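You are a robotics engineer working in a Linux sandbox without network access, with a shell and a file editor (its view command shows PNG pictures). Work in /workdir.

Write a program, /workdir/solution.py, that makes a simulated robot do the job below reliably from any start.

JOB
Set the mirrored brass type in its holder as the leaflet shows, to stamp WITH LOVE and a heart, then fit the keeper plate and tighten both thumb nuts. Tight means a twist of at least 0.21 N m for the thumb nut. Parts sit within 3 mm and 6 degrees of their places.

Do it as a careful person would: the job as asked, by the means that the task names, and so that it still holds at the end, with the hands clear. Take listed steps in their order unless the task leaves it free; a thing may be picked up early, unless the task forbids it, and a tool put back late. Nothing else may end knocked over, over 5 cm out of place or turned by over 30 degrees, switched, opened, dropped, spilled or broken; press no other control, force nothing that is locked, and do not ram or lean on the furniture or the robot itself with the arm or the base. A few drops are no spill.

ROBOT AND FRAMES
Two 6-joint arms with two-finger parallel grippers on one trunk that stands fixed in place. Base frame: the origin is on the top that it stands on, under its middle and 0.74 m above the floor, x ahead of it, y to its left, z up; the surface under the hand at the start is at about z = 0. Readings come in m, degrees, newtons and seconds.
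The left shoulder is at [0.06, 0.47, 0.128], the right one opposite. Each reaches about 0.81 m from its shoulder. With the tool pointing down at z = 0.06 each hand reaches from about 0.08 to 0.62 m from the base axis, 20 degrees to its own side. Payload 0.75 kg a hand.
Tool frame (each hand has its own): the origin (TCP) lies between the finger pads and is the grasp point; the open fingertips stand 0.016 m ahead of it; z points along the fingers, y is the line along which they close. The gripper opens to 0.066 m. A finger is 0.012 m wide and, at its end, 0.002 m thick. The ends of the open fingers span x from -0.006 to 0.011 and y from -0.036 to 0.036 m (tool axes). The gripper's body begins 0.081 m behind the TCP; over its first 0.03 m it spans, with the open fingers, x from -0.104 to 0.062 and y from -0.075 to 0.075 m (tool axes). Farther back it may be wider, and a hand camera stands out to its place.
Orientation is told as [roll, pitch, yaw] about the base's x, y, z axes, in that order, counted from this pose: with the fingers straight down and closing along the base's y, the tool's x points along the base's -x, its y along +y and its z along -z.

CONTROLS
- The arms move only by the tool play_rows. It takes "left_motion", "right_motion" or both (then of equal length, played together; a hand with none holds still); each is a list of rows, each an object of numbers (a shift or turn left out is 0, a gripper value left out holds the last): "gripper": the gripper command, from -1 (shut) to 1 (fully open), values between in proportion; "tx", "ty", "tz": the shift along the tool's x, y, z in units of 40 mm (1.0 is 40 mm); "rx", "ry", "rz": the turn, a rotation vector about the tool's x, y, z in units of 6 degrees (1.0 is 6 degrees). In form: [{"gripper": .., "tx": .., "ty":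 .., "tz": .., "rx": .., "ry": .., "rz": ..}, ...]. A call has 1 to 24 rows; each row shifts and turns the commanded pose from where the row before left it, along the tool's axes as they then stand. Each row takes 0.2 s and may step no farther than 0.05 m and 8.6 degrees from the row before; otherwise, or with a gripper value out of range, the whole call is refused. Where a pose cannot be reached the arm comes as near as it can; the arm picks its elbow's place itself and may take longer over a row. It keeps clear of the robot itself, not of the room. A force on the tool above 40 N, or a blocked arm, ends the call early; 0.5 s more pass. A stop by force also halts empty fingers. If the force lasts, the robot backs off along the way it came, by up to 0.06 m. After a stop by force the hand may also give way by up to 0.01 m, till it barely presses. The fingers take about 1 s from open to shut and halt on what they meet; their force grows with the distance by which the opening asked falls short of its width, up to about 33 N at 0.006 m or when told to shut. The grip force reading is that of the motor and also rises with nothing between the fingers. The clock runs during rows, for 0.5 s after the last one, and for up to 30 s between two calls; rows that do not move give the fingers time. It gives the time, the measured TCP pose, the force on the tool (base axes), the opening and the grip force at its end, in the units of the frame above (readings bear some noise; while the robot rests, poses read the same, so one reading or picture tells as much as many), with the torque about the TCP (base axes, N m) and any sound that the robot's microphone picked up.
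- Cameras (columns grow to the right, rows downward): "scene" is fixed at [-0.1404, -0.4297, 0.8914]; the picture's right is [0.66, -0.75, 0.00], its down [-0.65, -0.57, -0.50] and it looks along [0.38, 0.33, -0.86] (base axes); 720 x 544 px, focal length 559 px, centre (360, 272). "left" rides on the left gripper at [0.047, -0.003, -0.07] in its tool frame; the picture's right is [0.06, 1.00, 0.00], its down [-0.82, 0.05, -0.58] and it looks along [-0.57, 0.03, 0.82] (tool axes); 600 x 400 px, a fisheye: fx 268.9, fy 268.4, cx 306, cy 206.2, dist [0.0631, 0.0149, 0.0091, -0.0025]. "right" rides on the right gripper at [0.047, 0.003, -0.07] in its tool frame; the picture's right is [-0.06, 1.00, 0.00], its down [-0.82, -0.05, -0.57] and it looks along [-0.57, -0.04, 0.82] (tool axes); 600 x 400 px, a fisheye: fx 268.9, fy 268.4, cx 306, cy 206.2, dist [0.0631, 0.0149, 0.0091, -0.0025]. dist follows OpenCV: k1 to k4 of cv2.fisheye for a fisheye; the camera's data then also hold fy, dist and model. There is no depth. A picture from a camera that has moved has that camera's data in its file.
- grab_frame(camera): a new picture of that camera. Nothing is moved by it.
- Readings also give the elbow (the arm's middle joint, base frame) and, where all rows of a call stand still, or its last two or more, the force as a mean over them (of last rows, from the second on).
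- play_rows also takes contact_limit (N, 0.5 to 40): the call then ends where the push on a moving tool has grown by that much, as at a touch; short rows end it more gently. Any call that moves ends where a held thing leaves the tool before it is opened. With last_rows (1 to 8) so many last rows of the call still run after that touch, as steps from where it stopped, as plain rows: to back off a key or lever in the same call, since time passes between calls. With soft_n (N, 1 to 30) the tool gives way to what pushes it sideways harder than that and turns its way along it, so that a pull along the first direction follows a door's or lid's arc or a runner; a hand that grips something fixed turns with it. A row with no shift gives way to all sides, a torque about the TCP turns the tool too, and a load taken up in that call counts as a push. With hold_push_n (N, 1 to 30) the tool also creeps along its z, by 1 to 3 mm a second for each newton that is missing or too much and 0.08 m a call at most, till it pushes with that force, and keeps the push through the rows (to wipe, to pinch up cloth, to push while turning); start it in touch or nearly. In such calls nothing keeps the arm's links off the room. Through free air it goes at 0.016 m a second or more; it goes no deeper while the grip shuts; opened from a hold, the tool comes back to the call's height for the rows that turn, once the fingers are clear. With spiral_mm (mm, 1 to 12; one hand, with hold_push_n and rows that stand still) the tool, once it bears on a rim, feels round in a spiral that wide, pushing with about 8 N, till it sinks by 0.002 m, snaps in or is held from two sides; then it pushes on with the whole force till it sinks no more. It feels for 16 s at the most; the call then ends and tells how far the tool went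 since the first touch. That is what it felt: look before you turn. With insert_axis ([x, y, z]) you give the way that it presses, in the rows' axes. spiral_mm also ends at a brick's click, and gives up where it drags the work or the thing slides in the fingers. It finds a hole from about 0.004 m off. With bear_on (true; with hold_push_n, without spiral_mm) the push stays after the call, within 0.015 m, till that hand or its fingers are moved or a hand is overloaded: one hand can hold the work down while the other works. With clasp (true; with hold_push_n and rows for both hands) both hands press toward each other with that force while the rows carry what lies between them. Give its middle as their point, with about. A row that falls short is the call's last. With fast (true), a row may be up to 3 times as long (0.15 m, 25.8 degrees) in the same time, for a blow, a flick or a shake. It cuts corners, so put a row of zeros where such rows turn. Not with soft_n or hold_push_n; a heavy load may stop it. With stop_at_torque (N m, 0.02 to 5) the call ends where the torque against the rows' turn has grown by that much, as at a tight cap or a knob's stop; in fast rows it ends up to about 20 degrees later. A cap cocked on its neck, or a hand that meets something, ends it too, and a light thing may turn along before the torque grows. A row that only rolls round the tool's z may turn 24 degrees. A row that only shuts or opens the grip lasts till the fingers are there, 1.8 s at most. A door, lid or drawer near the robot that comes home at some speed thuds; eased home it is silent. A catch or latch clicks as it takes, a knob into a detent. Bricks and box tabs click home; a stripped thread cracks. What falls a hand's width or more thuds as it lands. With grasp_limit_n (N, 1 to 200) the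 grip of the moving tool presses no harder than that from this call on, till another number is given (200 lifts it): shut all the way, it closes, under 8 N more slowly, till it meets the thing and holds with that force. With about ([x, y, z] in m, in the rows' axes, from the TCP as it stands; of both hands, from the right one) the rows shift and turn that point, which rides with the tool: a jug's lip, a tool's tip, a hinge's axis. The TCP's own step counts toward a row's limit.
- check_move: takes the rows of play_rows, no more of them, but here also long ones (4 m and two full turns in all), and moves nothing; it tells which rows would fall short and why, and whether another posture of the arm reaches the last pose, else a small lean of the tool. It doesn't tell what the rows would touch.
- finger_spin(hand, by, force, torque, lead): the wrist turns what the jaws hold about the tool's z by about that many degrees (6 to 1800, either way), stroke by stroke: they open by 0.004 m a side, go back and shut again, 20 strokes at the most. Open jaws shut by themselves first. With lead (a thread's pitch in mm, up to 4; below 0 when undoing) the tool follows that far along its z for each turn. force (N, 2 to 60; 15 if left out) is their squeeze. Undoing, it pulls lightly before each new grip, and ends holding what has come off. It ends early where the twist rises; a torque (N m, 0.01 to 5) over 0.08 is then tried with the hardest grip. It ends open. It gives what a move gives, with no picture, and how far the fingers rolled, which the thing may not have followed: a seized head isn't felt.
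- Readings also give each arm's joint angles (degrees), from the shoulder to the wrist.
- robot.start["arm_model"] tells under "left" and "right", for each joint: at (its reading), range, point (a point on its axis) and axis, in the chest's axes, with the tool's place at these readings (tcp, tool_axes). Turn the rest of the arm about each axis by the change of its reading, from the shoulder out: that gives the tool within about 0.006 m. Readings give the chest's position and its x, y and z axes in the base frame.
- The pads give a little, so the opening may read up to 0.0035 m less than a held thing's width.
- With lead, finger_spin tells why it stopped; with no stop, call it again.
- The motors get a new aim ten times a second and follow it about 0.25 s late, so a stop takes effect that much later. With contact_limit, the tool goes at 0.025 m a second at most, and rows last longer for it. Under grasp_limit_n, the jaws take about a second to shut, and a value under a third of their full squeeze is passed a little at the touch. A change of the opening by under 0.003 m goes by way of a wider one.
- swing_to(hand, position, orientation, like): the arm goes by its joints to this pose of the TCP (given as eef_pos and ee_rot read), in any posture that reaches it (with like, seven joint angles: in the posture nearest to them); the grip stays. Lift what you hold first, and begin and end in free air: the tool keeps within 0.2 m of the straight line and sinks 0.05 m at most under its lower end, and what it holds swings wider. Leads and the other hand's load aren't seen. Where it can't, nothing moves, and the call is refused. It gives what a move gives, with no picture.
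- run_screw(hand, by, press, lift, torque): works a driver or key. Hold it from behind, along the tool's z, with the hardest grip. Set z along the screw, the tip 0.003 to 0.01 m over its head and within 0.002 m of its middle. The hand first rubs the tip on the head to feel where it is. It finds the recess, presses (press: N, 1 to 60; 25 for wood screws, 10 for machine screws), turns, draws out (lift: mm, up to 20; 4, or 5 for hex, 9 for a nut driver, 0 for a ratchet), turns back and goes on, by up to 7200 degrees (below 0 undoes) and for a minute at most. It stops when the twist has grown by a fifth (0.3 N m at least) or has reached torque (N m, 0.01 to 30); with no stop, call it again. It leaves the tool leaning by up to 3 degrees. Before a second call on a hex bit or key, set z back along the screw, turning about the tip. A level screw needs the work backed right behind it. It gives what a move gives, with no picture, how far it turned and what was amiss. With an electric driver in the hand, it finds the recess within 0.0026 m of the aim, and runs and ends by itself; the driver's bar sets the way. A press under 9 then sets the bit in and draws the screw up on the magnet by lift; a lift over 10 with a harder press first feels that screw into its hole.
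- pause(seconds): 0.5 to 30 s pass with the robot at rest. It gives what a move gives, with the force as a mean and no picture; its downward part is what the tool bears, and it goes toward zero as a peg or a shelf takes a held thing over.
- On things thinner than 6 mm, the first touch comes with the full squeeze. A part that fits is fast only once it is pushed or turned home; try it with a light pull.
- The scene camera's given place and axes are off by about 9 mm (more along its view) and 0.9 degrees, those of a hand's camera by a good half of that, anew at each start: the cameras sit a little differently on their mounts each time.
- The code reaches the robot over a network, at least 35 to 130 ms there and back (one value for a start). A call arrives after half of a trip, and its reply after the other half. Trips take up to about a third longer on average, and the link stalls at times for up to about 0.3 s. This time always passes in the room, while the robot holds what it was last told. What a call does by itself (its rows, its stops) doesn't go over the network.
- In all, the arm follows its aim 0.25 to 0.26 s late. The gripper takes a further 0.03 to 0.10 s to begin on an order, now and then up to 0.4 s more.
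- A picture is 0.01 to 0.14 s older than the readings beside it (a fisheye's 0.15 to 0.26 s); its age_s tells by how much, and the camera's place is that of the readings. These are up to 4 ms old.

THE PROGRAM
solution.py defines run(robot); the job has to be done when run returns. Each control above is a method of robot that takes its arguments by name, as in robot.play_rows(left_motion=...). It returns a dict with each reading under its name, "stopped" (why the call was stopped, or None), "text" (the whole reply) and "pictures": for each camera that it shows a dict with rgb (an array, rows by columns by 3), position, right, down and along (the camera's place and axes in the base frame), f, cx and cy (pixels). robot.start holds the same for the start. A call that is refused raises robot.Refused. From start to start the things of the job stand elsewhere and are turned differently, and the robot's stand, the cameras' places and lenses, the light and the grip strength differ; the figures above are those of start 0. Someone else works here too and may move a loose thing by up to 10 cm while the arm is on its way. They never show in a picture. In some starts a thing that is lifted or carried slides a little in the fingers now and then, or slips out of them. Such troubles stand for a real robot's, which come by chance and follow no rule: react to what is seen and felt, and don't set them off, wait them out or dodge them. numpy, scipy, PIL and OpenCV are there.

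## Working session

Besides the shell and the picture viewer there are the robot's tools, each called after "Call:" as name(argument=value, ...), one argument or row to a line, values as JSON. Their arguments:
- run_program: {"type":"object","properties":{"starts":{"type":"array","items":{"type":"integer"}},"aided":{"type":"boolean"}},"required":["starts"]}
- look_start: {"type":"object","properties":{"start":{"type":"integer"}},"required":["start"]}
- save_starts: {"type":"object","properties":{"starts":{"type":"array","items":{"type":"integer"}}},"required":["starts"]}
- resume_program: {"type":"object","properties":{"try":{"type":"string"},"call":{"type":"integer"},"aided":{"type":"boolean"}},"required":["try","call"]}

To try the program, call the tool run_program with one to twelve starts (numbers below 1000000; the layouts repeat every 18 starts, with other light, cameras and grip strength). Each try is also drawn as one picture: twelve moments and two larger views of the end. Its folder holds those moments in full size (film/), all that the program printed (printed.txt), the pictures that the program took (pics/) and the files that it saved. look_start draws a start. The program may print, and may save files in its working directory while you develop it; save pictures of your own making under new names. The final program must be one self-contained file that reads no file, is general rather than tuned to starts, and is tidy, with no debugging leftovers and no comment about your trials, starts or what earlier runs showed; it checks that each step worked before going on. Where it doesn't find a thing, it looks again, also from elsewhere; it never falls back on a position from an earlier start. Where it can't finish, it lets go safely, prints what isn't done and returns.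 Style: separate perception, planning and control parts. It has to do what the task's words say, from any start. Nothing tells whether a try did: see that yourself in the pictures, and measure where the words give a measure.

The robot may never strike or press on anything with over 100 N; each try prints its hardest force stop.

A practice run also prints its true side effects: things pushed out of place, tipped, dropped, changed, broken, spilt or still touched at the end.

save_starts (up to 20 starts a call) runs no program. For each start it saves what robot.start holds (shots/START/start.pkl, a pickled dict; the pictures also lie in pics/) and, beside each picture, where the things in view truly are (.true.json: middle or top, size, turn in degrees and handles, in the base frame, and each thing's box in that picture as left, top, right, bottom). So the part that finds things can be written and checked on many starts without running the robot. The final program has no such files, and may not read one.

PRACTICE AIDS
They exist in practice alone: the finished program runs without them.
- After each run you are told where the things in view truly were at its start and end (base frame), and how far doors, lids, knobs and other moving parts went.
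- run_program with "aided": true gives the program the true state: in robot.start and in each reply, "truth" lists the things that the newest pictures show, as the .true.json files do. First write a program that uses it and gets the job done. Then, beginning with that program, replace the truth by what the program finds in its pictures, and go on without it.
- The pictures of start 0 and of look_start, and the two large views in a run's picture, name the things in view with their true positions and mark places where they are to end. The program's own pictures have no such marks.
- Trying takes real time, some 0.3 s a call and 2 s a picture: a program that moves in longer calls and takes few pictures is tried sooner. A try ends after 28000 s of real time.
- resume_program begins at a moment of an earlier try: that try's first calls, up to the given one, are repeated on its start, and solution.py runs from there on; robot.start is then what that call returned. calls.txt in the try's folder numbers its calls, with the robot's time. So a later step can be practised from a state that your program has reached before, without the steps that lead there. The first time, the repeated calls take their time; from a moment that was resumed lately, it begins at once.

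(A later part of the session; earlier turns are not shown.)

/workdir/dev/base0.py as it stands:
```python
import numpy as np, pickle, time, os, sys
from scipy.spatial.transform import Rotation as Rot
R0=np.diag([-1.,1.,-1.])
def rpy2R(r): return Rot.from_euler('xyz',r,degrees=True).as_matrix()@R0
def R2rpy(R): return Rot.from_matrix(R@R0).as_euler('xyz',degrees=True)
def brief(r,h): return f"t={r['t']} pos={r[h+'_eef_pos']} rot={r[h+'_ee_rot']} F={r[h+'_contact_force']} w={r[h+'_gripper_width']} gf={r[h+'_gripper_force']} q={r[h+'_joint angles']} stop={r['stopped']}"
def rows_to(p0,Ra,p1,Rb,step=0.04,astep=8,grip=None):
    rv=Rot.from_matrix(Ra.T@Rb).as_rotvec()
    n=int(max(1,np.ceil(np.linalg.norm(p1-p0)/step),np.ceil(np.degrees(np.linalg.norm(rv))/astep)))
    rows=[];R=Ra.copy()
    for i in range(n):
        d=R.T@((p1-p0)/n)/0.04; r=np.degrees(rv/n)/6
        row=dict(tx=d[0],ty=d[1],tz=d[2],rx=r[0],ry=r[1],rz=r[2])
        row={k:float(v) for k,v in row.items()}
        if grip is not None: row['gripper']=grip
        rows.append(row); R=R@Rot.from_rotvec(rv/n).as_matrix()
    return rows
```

```bash
cd /workdir; ls -R runs/003_start0; head -c 7000 runs/003_start0/printed.txt | cut -c1-1500; cat runs/003_start0/calls.txt | head -20
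```

```text
runs/003_start0:
calls.txt
film
film.png
log.pkl
pics
printed.txt
solution.py

runs/003_start0/film:
00_0s.png
01_0s.png
02_6s.png
03_6s.png
04_11s.png
05_11s.png
06_18s.png
07_18s.png
08_24s.png
09_24s.png
10_27s.png
11_27s.png

runs/003_start0/pics:
000_left.json
000_left.png
000_right.json
000_right.png
000_scene.json
000_scene.png
002_left.json
002_left.png
004_left.json
004_left.png
006_left.json
006_left.png
009_left.json
009_left.png
011_left.json
011_left.png
013_left.json
013_left.png
015_left.json
015_left.png
018_left.json
018_left.png
020_left.json
020_left.png
022_left.json
022_left.png
025_left.json
025_left.png
027_left.json
027_left.png
029_left.json
029_left.png
032_left.json
032_left.png
035_left.json
035_left.png
/workdir/runs/003_start0 ['.link', 'solution.py', 'printed.txt', 'pics'] 2 3.13.15 (main, Aug  5 2026, 12:25:43) [GCC 15.3.0]
['Refused', 'start']
[{'name': 'steel type holder', 'centre': [0.237, -0.061, 0.027], 'size': [0.27, 0.056, 0.038], 'yaw': -104.0, 'tilt': 0, 'foot_top_z': [0.008, 0.046]}, {'name': 'letter w type block', 'centre': [0.203, 0.108, 0.025], 'size': [0.014, 0.02, 0.034], 'yaw': 180.0, 'tilt': 0, 'foot_top_z': [0.008, 0.042]}, {'name': 'letter i type block', 'centre': [0.437, -0.322, 0.025], 'size': [0.014, 0.02, 0.034], 'yaw': -43.0, 'tilt': 0, 'foot_top_z': [0.008, 0.042]}, {'name': 'letter t type block', 'centre': [0.157, -0.349, 0.017], 'size': [0.014, 0.02, 0.034], 'yaw': 71.0, 'tilt': 0, 'foot_top_z': [0.0, 0.034]}, {'name': 'letter h type block', 'centre': [0.152, -0.262, 0.017], 'size': [0.014, 0.02, 0.034], 'yaw': -146.0, 'tilt': 0, 'foot_top_z': [0.0, 0.034]}, {'name': 'blank type block', 'centre': [0.34, 0.264, 0.021], 'size': [0.014, 0.02, 0.026], 'yaw': 135.0, 'tilt': 0, 'foot_top_z': [0.008, 0.034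]}, {'name': 'letter l type block', 'centre': [0.428, -0.071, 0.025], 'size': [0.014, 0.02, 0.034], 'yaw': -99.0, 'tilt': 0, 'foot_top_z': [0.008, 0.042]}, {'name': 'letter o type block', 'centre': [0.387, 0.039, 0.025], 'size': [0.014, 0.02, 0.034], 'yaw': 15.0, 'tilt': 0, 'foot_top_z': [0.008, 0.042]}, {'name': 'letter v type block', 'centre': [0.416, -0.291, 0.025], 'size': [0.014, 0.02, 0.034], 'yaw': -92.0, 'tilt': 0, 'foot_top_z': [0.008, 0.042]}, {'name': 'letter e type block', 'centre': [0.236, -0.262, 0.025], 'size': [0.014, 0.02, 0.034], 'yaw': -105.0, 'tilt': 0, 'foot_top_z': [0.008, 
go left [0.3, 0.0, 0.22] [0, 0, 0] -> t=1.1 pos=[0.2988, -0.0004, 0.2245] rot=[-0.2, -0.2, -0.6] F=[-1.8, 3.6, -1.4] w=0.066 gf=0.0 q=[63.1, 45.4, 0.0, 19.4, -0.1, 114.9, 62.5] stop=None pics [] 0.82
t: 1.1
left_eef_pos: [0.2988, -0.0004, 0.2245]
left_ee_rot: [-0.2, -0.2, -0.6]
left_contact_force: [-1.8, 3.6, -1.4]
left_ft_torque: [0.04, -0.01, -0.04]
left_gripper_width: 0.066
left_gripper_force: 0.0
left_joint angles: [63.1, 45.4, 0.0, 19.4, -0.1, 114.9, 62.5]
left_elbow: [0.1728, 0.2399, 0.2961]
right_eef_pos: [0.353, -0.3285, 0.2234]
right_ee_rot: [-0.7, 1.0, 0.2]
right_contact_force: [0.1, 0.3, 0.4]
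right_ft_torque: [0.03, 0.01, 0.06]
right_gripper_width: 0.0659
right_gripper_force: 0.1
right_joint angles: [25.9, -5.7, 0.0, 97.5, -0.2, 89.4, 25.7]
right_elbow: [0.0861, -0.4566, 0.4317]
left joints allow a turn about the tool's z of: [230.0, -110.0]
chest position: [0.0001, 0.0, 0.1281]
chest axes: [[1.0, 0.0, 0.0], [0.0, 1.0, 0.0], [0.0, 0.0, 1.0]]
dict_keys(['stopped', 'text', 't', 'left_eef_pos', 'left_ee_rot', 'left_contact_force', 'left_ft_torque', 'left_gripper_width', 'left_gripper_force', 'left_joint angles', 'left_elbow', 'right_eef_pos', 'right_ee_rot', 'right_contact_force', 'right_ft_torque', 'right_gripper_width', 'right_gripper_force', 'right_joint angles', 'right_elbow', "left joints allow a turn about the tool's z of", 'chest position', 'chest axes', 'truth', 'pictures'])
pic 1.52
taken
dict_keys(['stopped', 'text', 'taken', 'truth', 'pictures'])
go left [0.36, -0.03, 0.22] [0, -45, 0] -> t=2.9 pos=[0.3622, -0.0302, 0.2071] rot=[1.7, -44.0, -0.5] F=[2.7, -6.6, 1.0] w=0.066 gf=0.0 q=[72.1, 38.0, 0.0, 47.6, -42.3, 82.2, 73.5] stop=None pics [] 1.25
pic 1.37
go left [0.38, 0.05, 0.18] [0, -35, 0] -> t=4.2 pos=[0.3811, 0.0484, 0.1834] rot=[-0.4, -35.9, 0.5] F=[2.2, -4.9, 0.3] w=0.066 gf=0.1 q=[64.1, 22.6, 0.0, 74.5, -34.2, 69.2, 73.0] stop=None pics [] 1.24
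pic 1.37
go left [0.38, -0.1, 0.18] [0, -35, 0] -> t=5.9 pos=[0.3775, -0.0578, 0.1843] rot=[-0.3, -35.1, 0.1] F=[-1.5, 2.1, -0.6] w=0.066 gf=0.0 q=[68.9, 55.8, 0.0, 14.7, -32.4, 94.3, 61.9] stop=None pics [] 1.05
pic 1.58
go left [0.24, -0.06, 0.14] [0, 0, 0] -> t=7.8 pos=[0.2417, -0.0633, 0.1327] rot=[-0.1, -0.5, -0.3] F=[1.9, -6.8, 1.3] w=0.066 gf=0.1 q=[71.3, 50.1, 0.0, 28.8, -0.4, 100.9, 70.9] stop=None pics [] 1.82
pic 1.43
go left [0.24, -0.06, 0.12] [0, 30, 0] -> t=9.1 pos=[0.2381, -0.0576, 0.1349] rot=[-0.4, 11.0, -0.5] F=[-2.3, 4.0, -0.1] w=0.066 gf=0.0 q=[67.7, 55.5, 0.0, 18.6, 11.0, 109.5, 70.5] stop=None pics [] 1.14
pic 1.43
go left [0.24, -0.06, 0.08] [0, 0, 0] -> t=10.2 pos=[0.239, -0.0593, 0.0682] rot=[1.5, 0.8, -0.3] F=[2.4, -8.0, 0.6] w=0.066 gf=0.1 q=[71.2, 48.8, 0.0, 43.8, 0.3, 89.1, 70.8] stop=None pics [] 0.91
pic 1.45
go left [0.25, 0.02, 0.08] [0, 0, 0] -> t=11.4 pos=[0.2514, 0.0176, 0.0832] rot=[-1.0, -0.4, 0.7] F=[1.3, -4.8, -0.7] w=0.066 gf=0.1 q=[67.1, 29.1, 0.0, 76.0, 0.0, 73.9, 67.7] stop=None pics [] 1.06
pic 1.61
go left [0.24, -0.04, 0.1] [0, 0, -104] -> t=14.9 pos=[0.2401, -0.0355, 0.1075] rot=[0.5, -0.3, -103.5] F=[-1.7, 6.7, -0.6] w=0.066 gf=0.0 q=[70.5, 39.1, 0.0, 54.0, -0.3, 86.4, -33.0] stop=None pics [] 2.28
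pic 2.85
go left [0.22, -0.12, 0.08] [0, 0, -104] -> t=16.2 pos=[0.2256, -0.0894, 0.0935] rot=[0.5, -0.2, -104.8] F=[-0.8, 3.0, -0.3] w=0.066 gf=0.0 q=[73.6, 59.7, 0.0, 17.7, -0.4, 102.1, -31.3] stop=None pics [] 0.71
pic 1.42
go left [0.34, 0.04, 0.1] [0, 0, -90] -> t=17.9 pos=[0.3404, 0.0404, 0.0899] rot=[-0.8, 0.7, -89.4] F=[3.4, -4.7, -0.4] w=0.066 gf=0.0 q=[56.8, 35.0, 0.0, 64.5, 0.3, 81.5, -32.7] stop=None pics [] 1.3
pic 1.62
go left [0.34, 0.0, 0.09] [0, 0, 0] -> t=21.2 pos=[0.34, 0.0033, 0.0961] rot=[-0.6, 0.0, -0.4] F=[-3.9, 5.2, -0.2] w=0.066 gf=0.0 q=[58.9, 41.5, 0.0, 51.9, 0.3, 86.2, 58.4] stop=None pics [] 3.2
pic 1.48
go left [0.31, 0.16, 0.08] [0, 0, 0] -> t=22.8 pos=[0.3094, 0.1546, 0.0783] rot=[-0.1, 0.1, 0.5] F=[2.9, -3.5, -1.5] w=0.066 gf=0.1 q=[51.6, 14.0, 0.0, 101.0, 0.1, 65.0, 52.0] stop=None pics [] 1.22
pic 1.41
go left [0.4, 0.24, 0.07] [0, 0, 0] -> t=24.3 pos=[0.3965, 0.2444, 0.0721] rot=[-0.5, 0.2, -0.2] F=[-3.3, 2.0, 0.6] w=0.066 gf=0.1 q=[33.6, 14.9, 0.0, 100.9, 0.6, 64.1, 33.1] stop=None pics [] 1.06
pic 1.54
go left [0.4, 0.24, 0.07] [0, 0, 0] -> t=25.6 pos=[0.4013, 0.2403, 0.0698] rot=[0.1, -0.1, -0.1] F=[-2.8, 2.5, 1.0] w=0.0 gf=25.7 q=[34.0, 16.2, 0.0, 99.4, -0.1, 64.3, 33.8] stop=None pics [] 1.25
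pic 1.3
1 1.1 s play_rows
2 1.1 s grab_frame
3 2.9 s play_rows
4 3.0 s grab_frame
5 4.2 s play_rows
6 4.3 s grab_frame
7 5.9 s play_rows
8 6.0 s grab_frame
9 7.8 s play_rows
10 7.8 s grab_frame
11 9.1 s play_rows
12 9.2 s grab_frame
13 10.2 s play_rows
14 10.2 s grab_frame
15 11.4 s play_rows
16 11.5 s grab_frame
17 14.9 s play_rows
18 15.2 s grab_frame
19 16.2 s play_rows
20 16.2 s grab_frame
```

View /workdir/runs/003_start0/film.png

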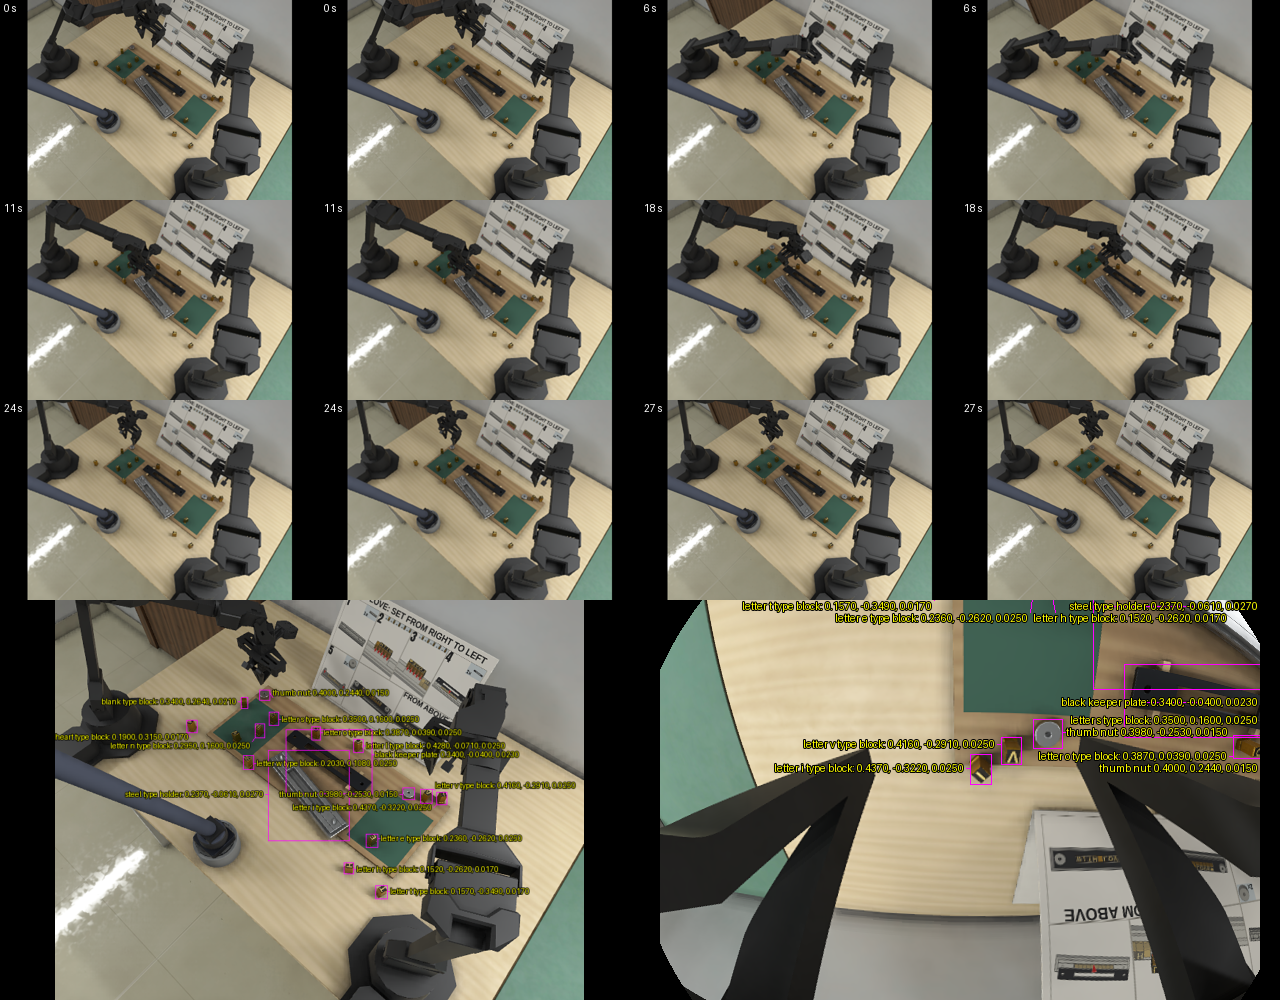

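```bash
cd /workdir; cat > dev/mont.py <<'EOF'
import sys,cv2,numpy as np,glob,os
# usage: mont.py out cols scale files...   (hand pictures are turned upright)
out,cols,sc=sys.argv[1],int(sys.argv[2]),float(sys.argv[3]); fs=sys.argv[4:]
ims=[]
for f in fs:
    a=cv2.imread(f)
    if a.shape[:2]==(400,600): a=a[::-1,::-1]
    a=cv2.resize(a,(int(600*sc),int(400*sc)),interpolation=cv2.INTER_CUBIC if sc>1 else cv2.INTER_AREA)
    cv2.putText(a,os.path.basename(f),(5,18),0,0.6,(0,255,255),2); ims.append(a)
while len(ims)%cols: ims.append(np.zeros_like(ims[0]))
cv2.imwrite(out,np.vstack([np.hstack(ims[i:i+cols]) for i in range(0,len(ims),cols)]))
EOF
P=runs/003_start0/pics; python3 dev/mont.py /tmp/a.png 2 1.7 $P/004_left.png $P/006_left.png $P/009_left.png $P/013_left.png; python3 dev/mont.py /tmp/b.png 2 1.7 $P/015_left.png $P/018_left.png $P/020_left.png $P/022_left.png;  python3 dev/mont.py /tmp/c.png 2 1.7 $P/025_left.png $P/029_left.png $P/032_left.png $P/035_left.png
```

```text
(no output)
```

View /tmp/a.png

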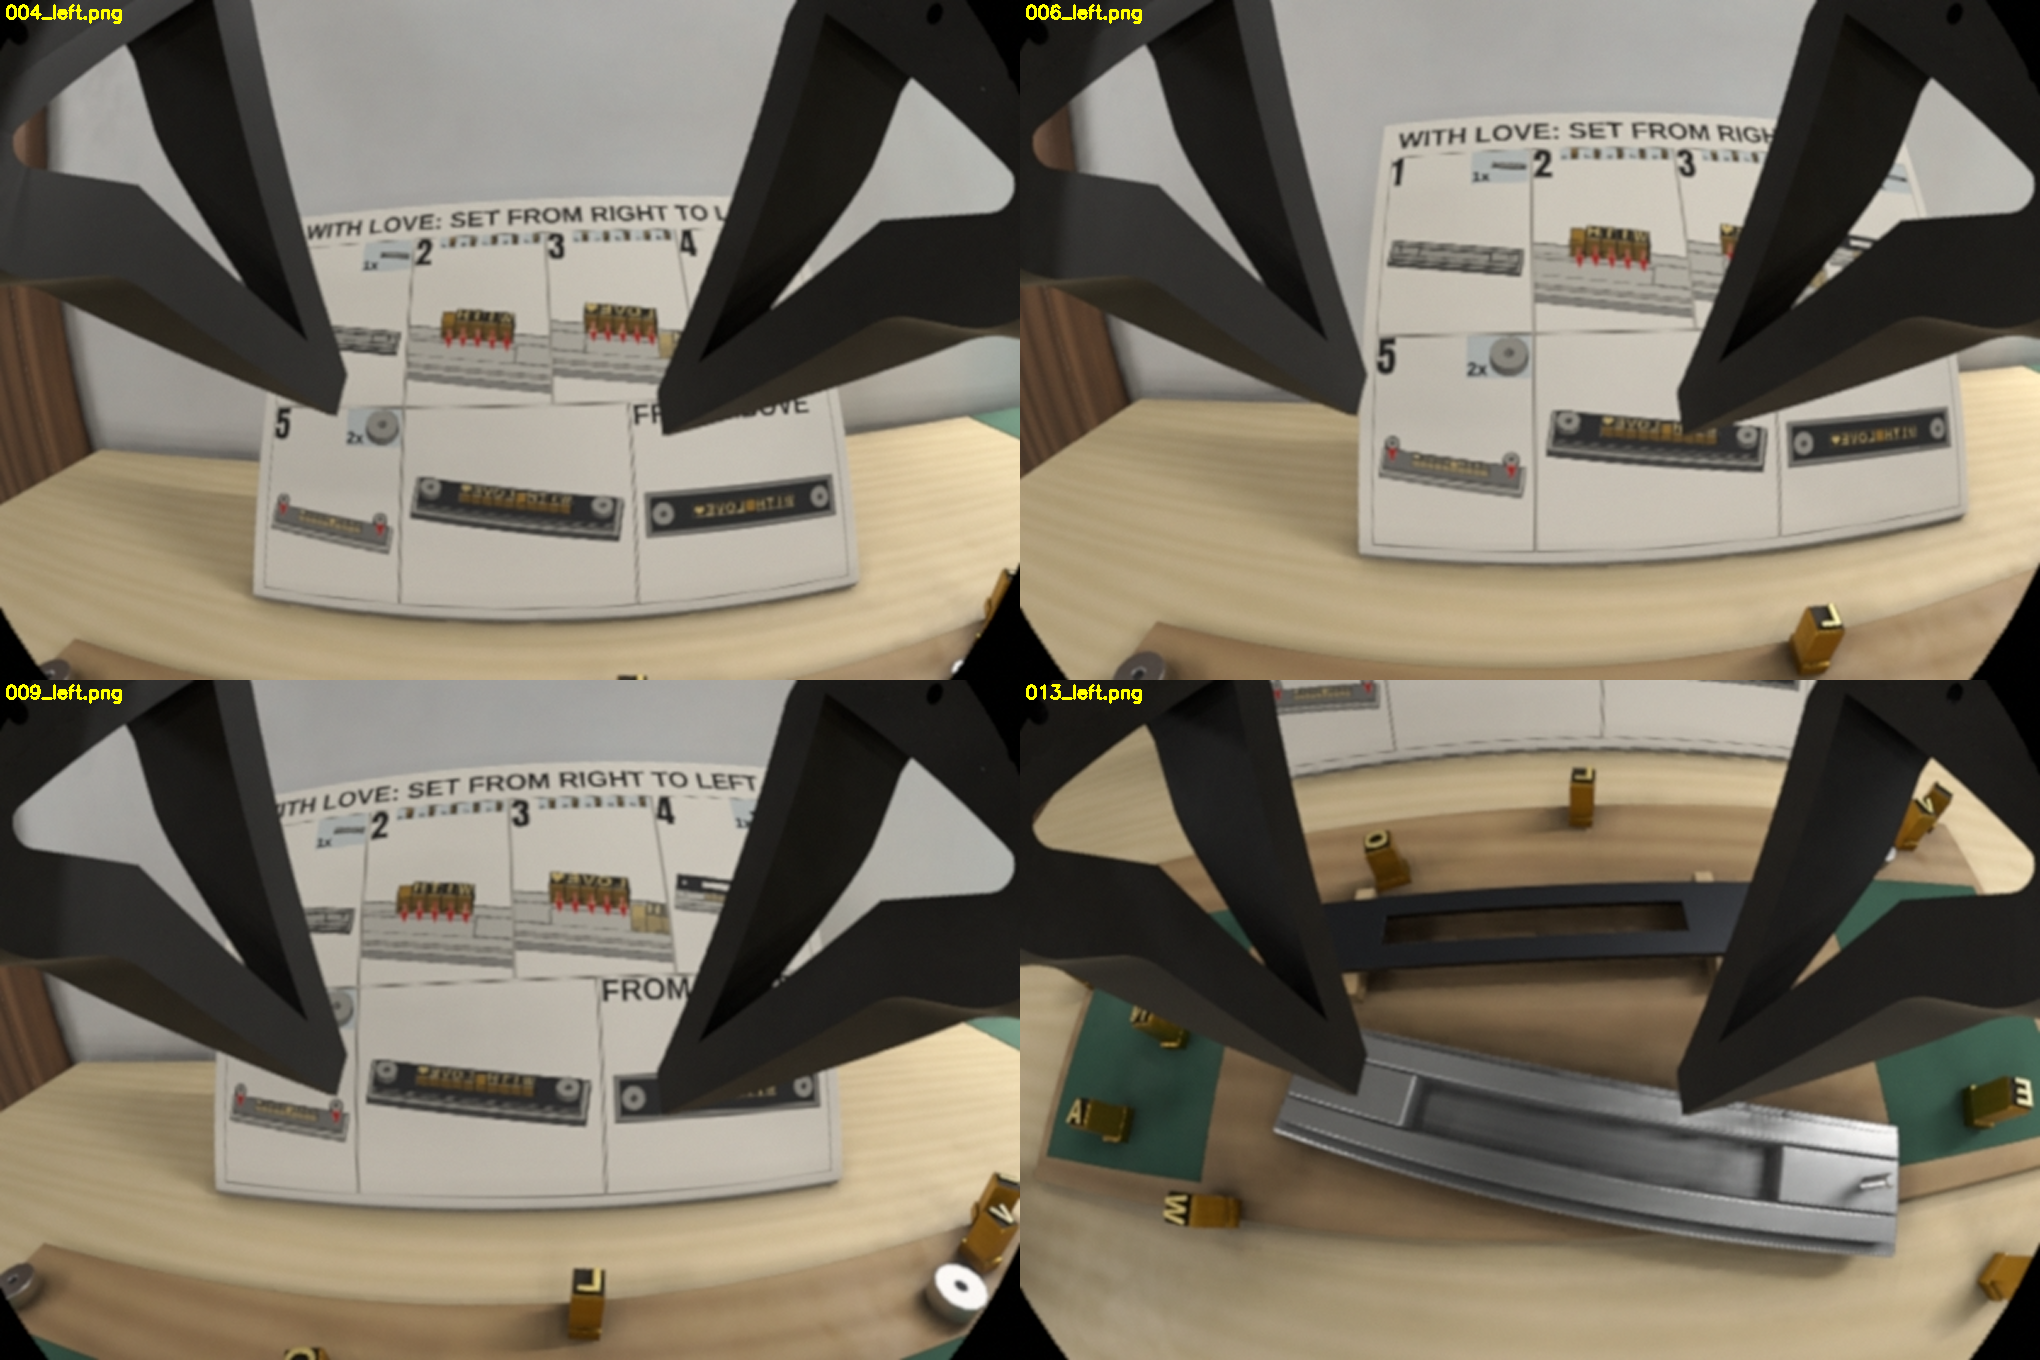

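View /tmp/b.png

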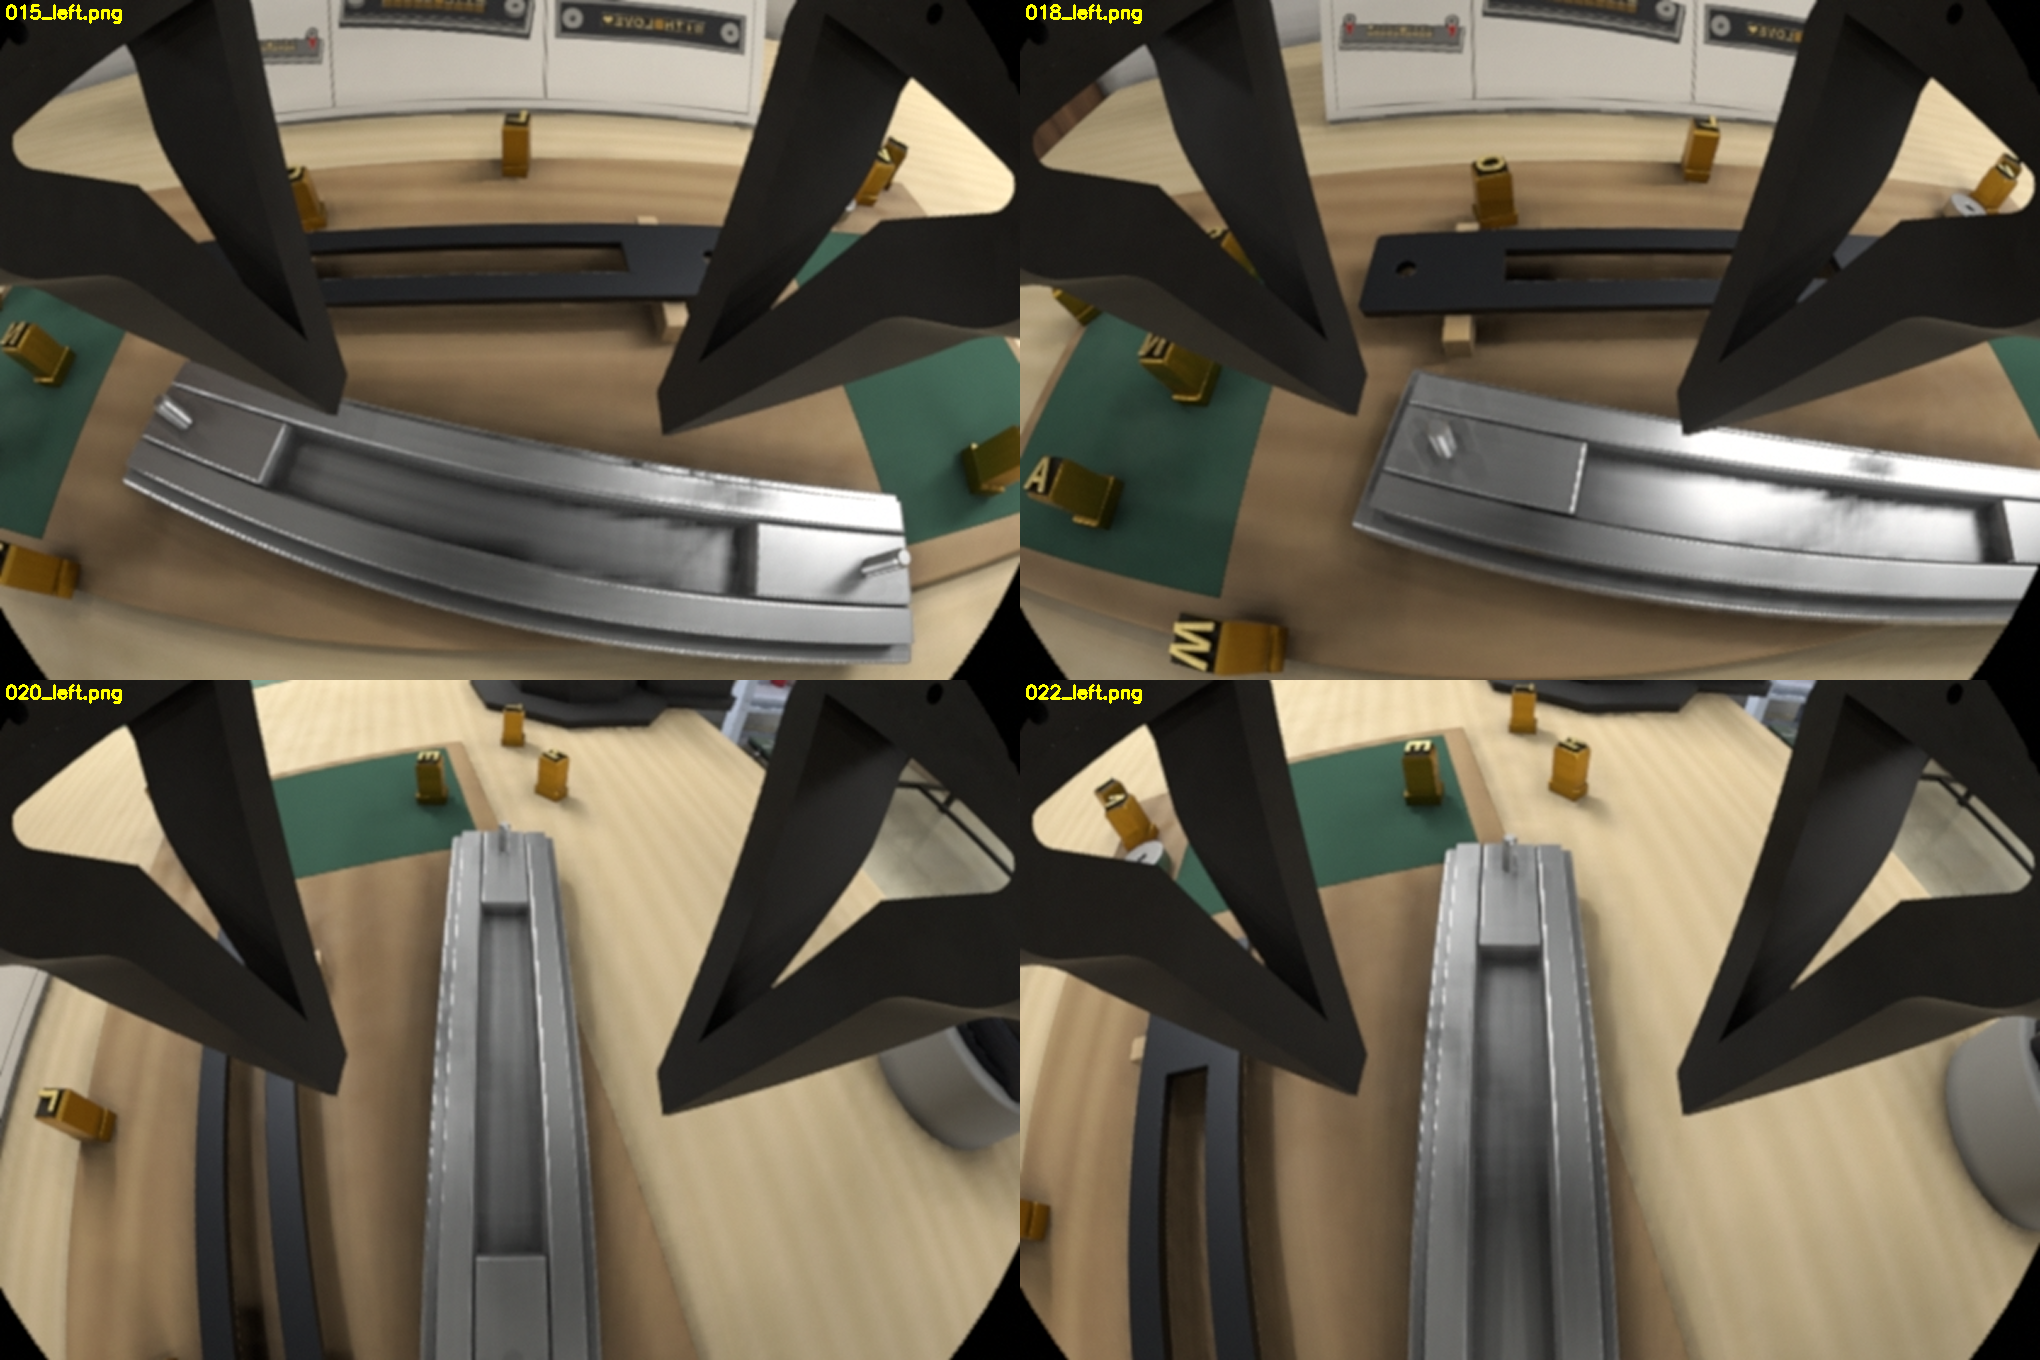

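View /tmp/c.png

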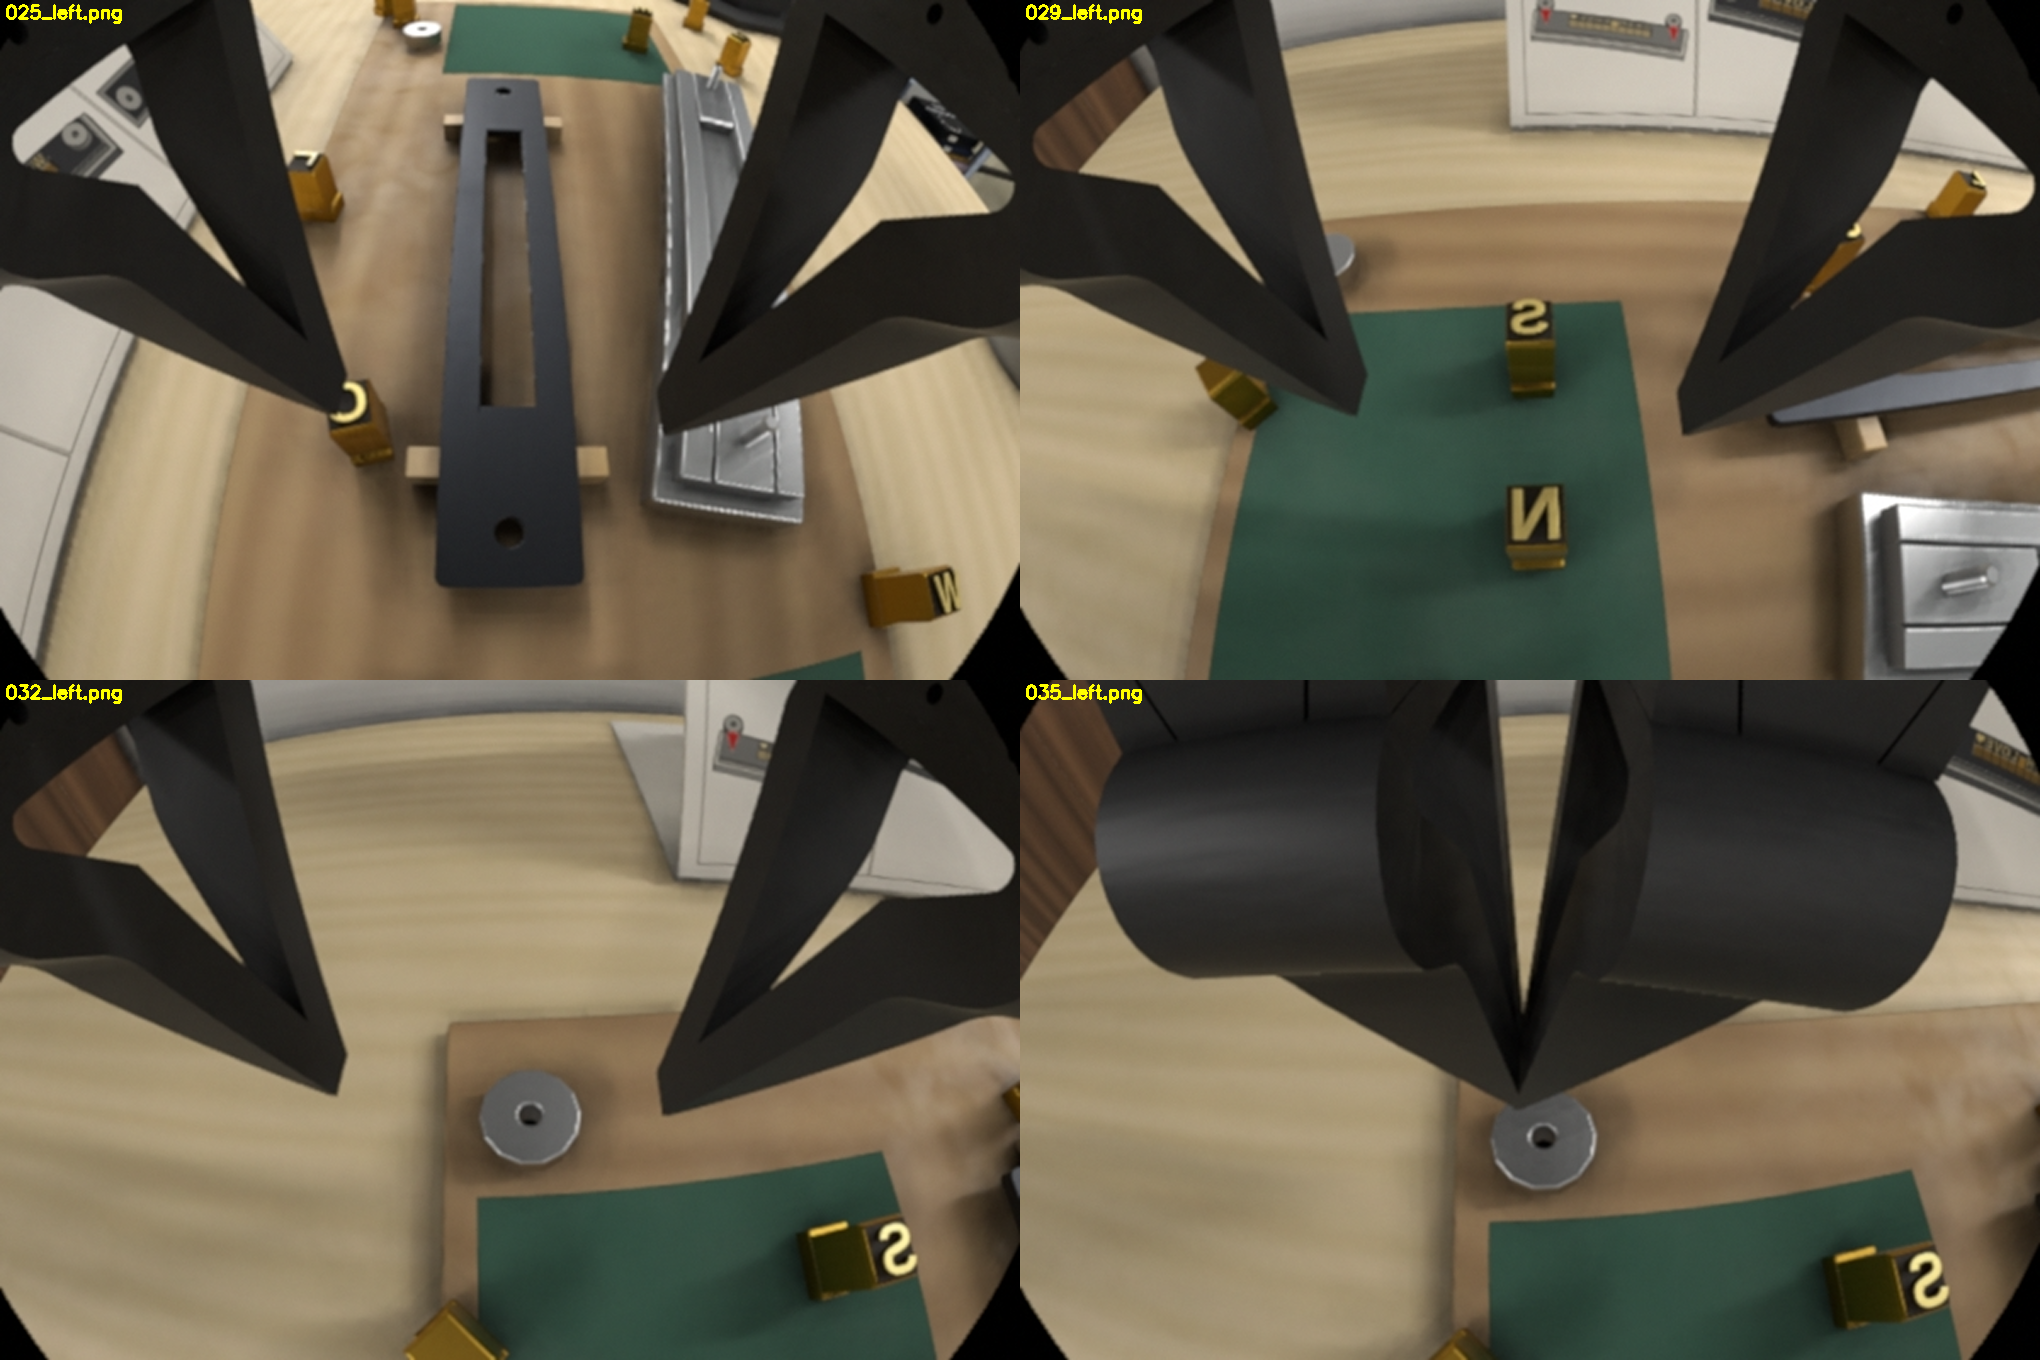

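```bash
cd /workdir; pip list 2>/dev/null | head -40; which gcc g++ cc; cat dev/base0.py > solution.py; cat >> solution.py <<'EOF'
def run(robot):
    T0=time.time(); print('wall',T0)
    st={'r':robot.start}
    log=[]
    h='left'
    def play(rows,tag,**kw):
        t0=time.time()
        r=robot.play_rows(**{h+'_motion':rows},**kw); st['r']=r
        log.append((tag,rows,{k:v for k,v in r.items() if k not in('text','truth')}))
        print(tag,brief(r,h),round(time.time()-t0,2)); return r
    def go(p,rpy):
        r=st['r']
        return play(rows_to(np.array(r[h+'_eef_pos']),rpy2R(r[h+'_ee_rot']),np.array(p),rpy2R(rpy)),'go')
    log.append(('start',[],{k:v for k,v in robot.start.items() if k not in('text','truth','pictures')}))
    go([0.25,0.05,0.12],[0,0,0])
    for i in range(3): play([{}],'zero')
    for ax in ['tz','ty','tx']:
        for s,n in [(1,6),(-1,12),(1,6)]:
            for i in range(n): play([{ax:s*0.05}],f'{ax}{s:+d}')
    for s,n in [(1,4),(-1,8),(1,4)]:
        for i in range(n): play([{'rz':s*0.1}],f'rz{s:+d}')
    pickle.dump(log,open('log.pkl','wb'))
    print('wall',time.time(),time.time()-T0)
EOF
(sleep 25; top -b -n 2 -d 3 | tail -30 > /tmp/top.txt) >/dev/null 2>&1 &
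```

```text
which: no gcc in (/usr/local/sbin:/usr/local/bin:/usr/sbin:/usr/bin:/sbin:/bin)
which: no g++ in (/usr/local/sbin:/usr/local/bin:/usr/sbin:/usr/bin:/sbin:/bin)
which: no cc in (/usr/local/sbin:/usr/local/bin:/usr/sbin:/usr/bin:/sbin:/bin)
```

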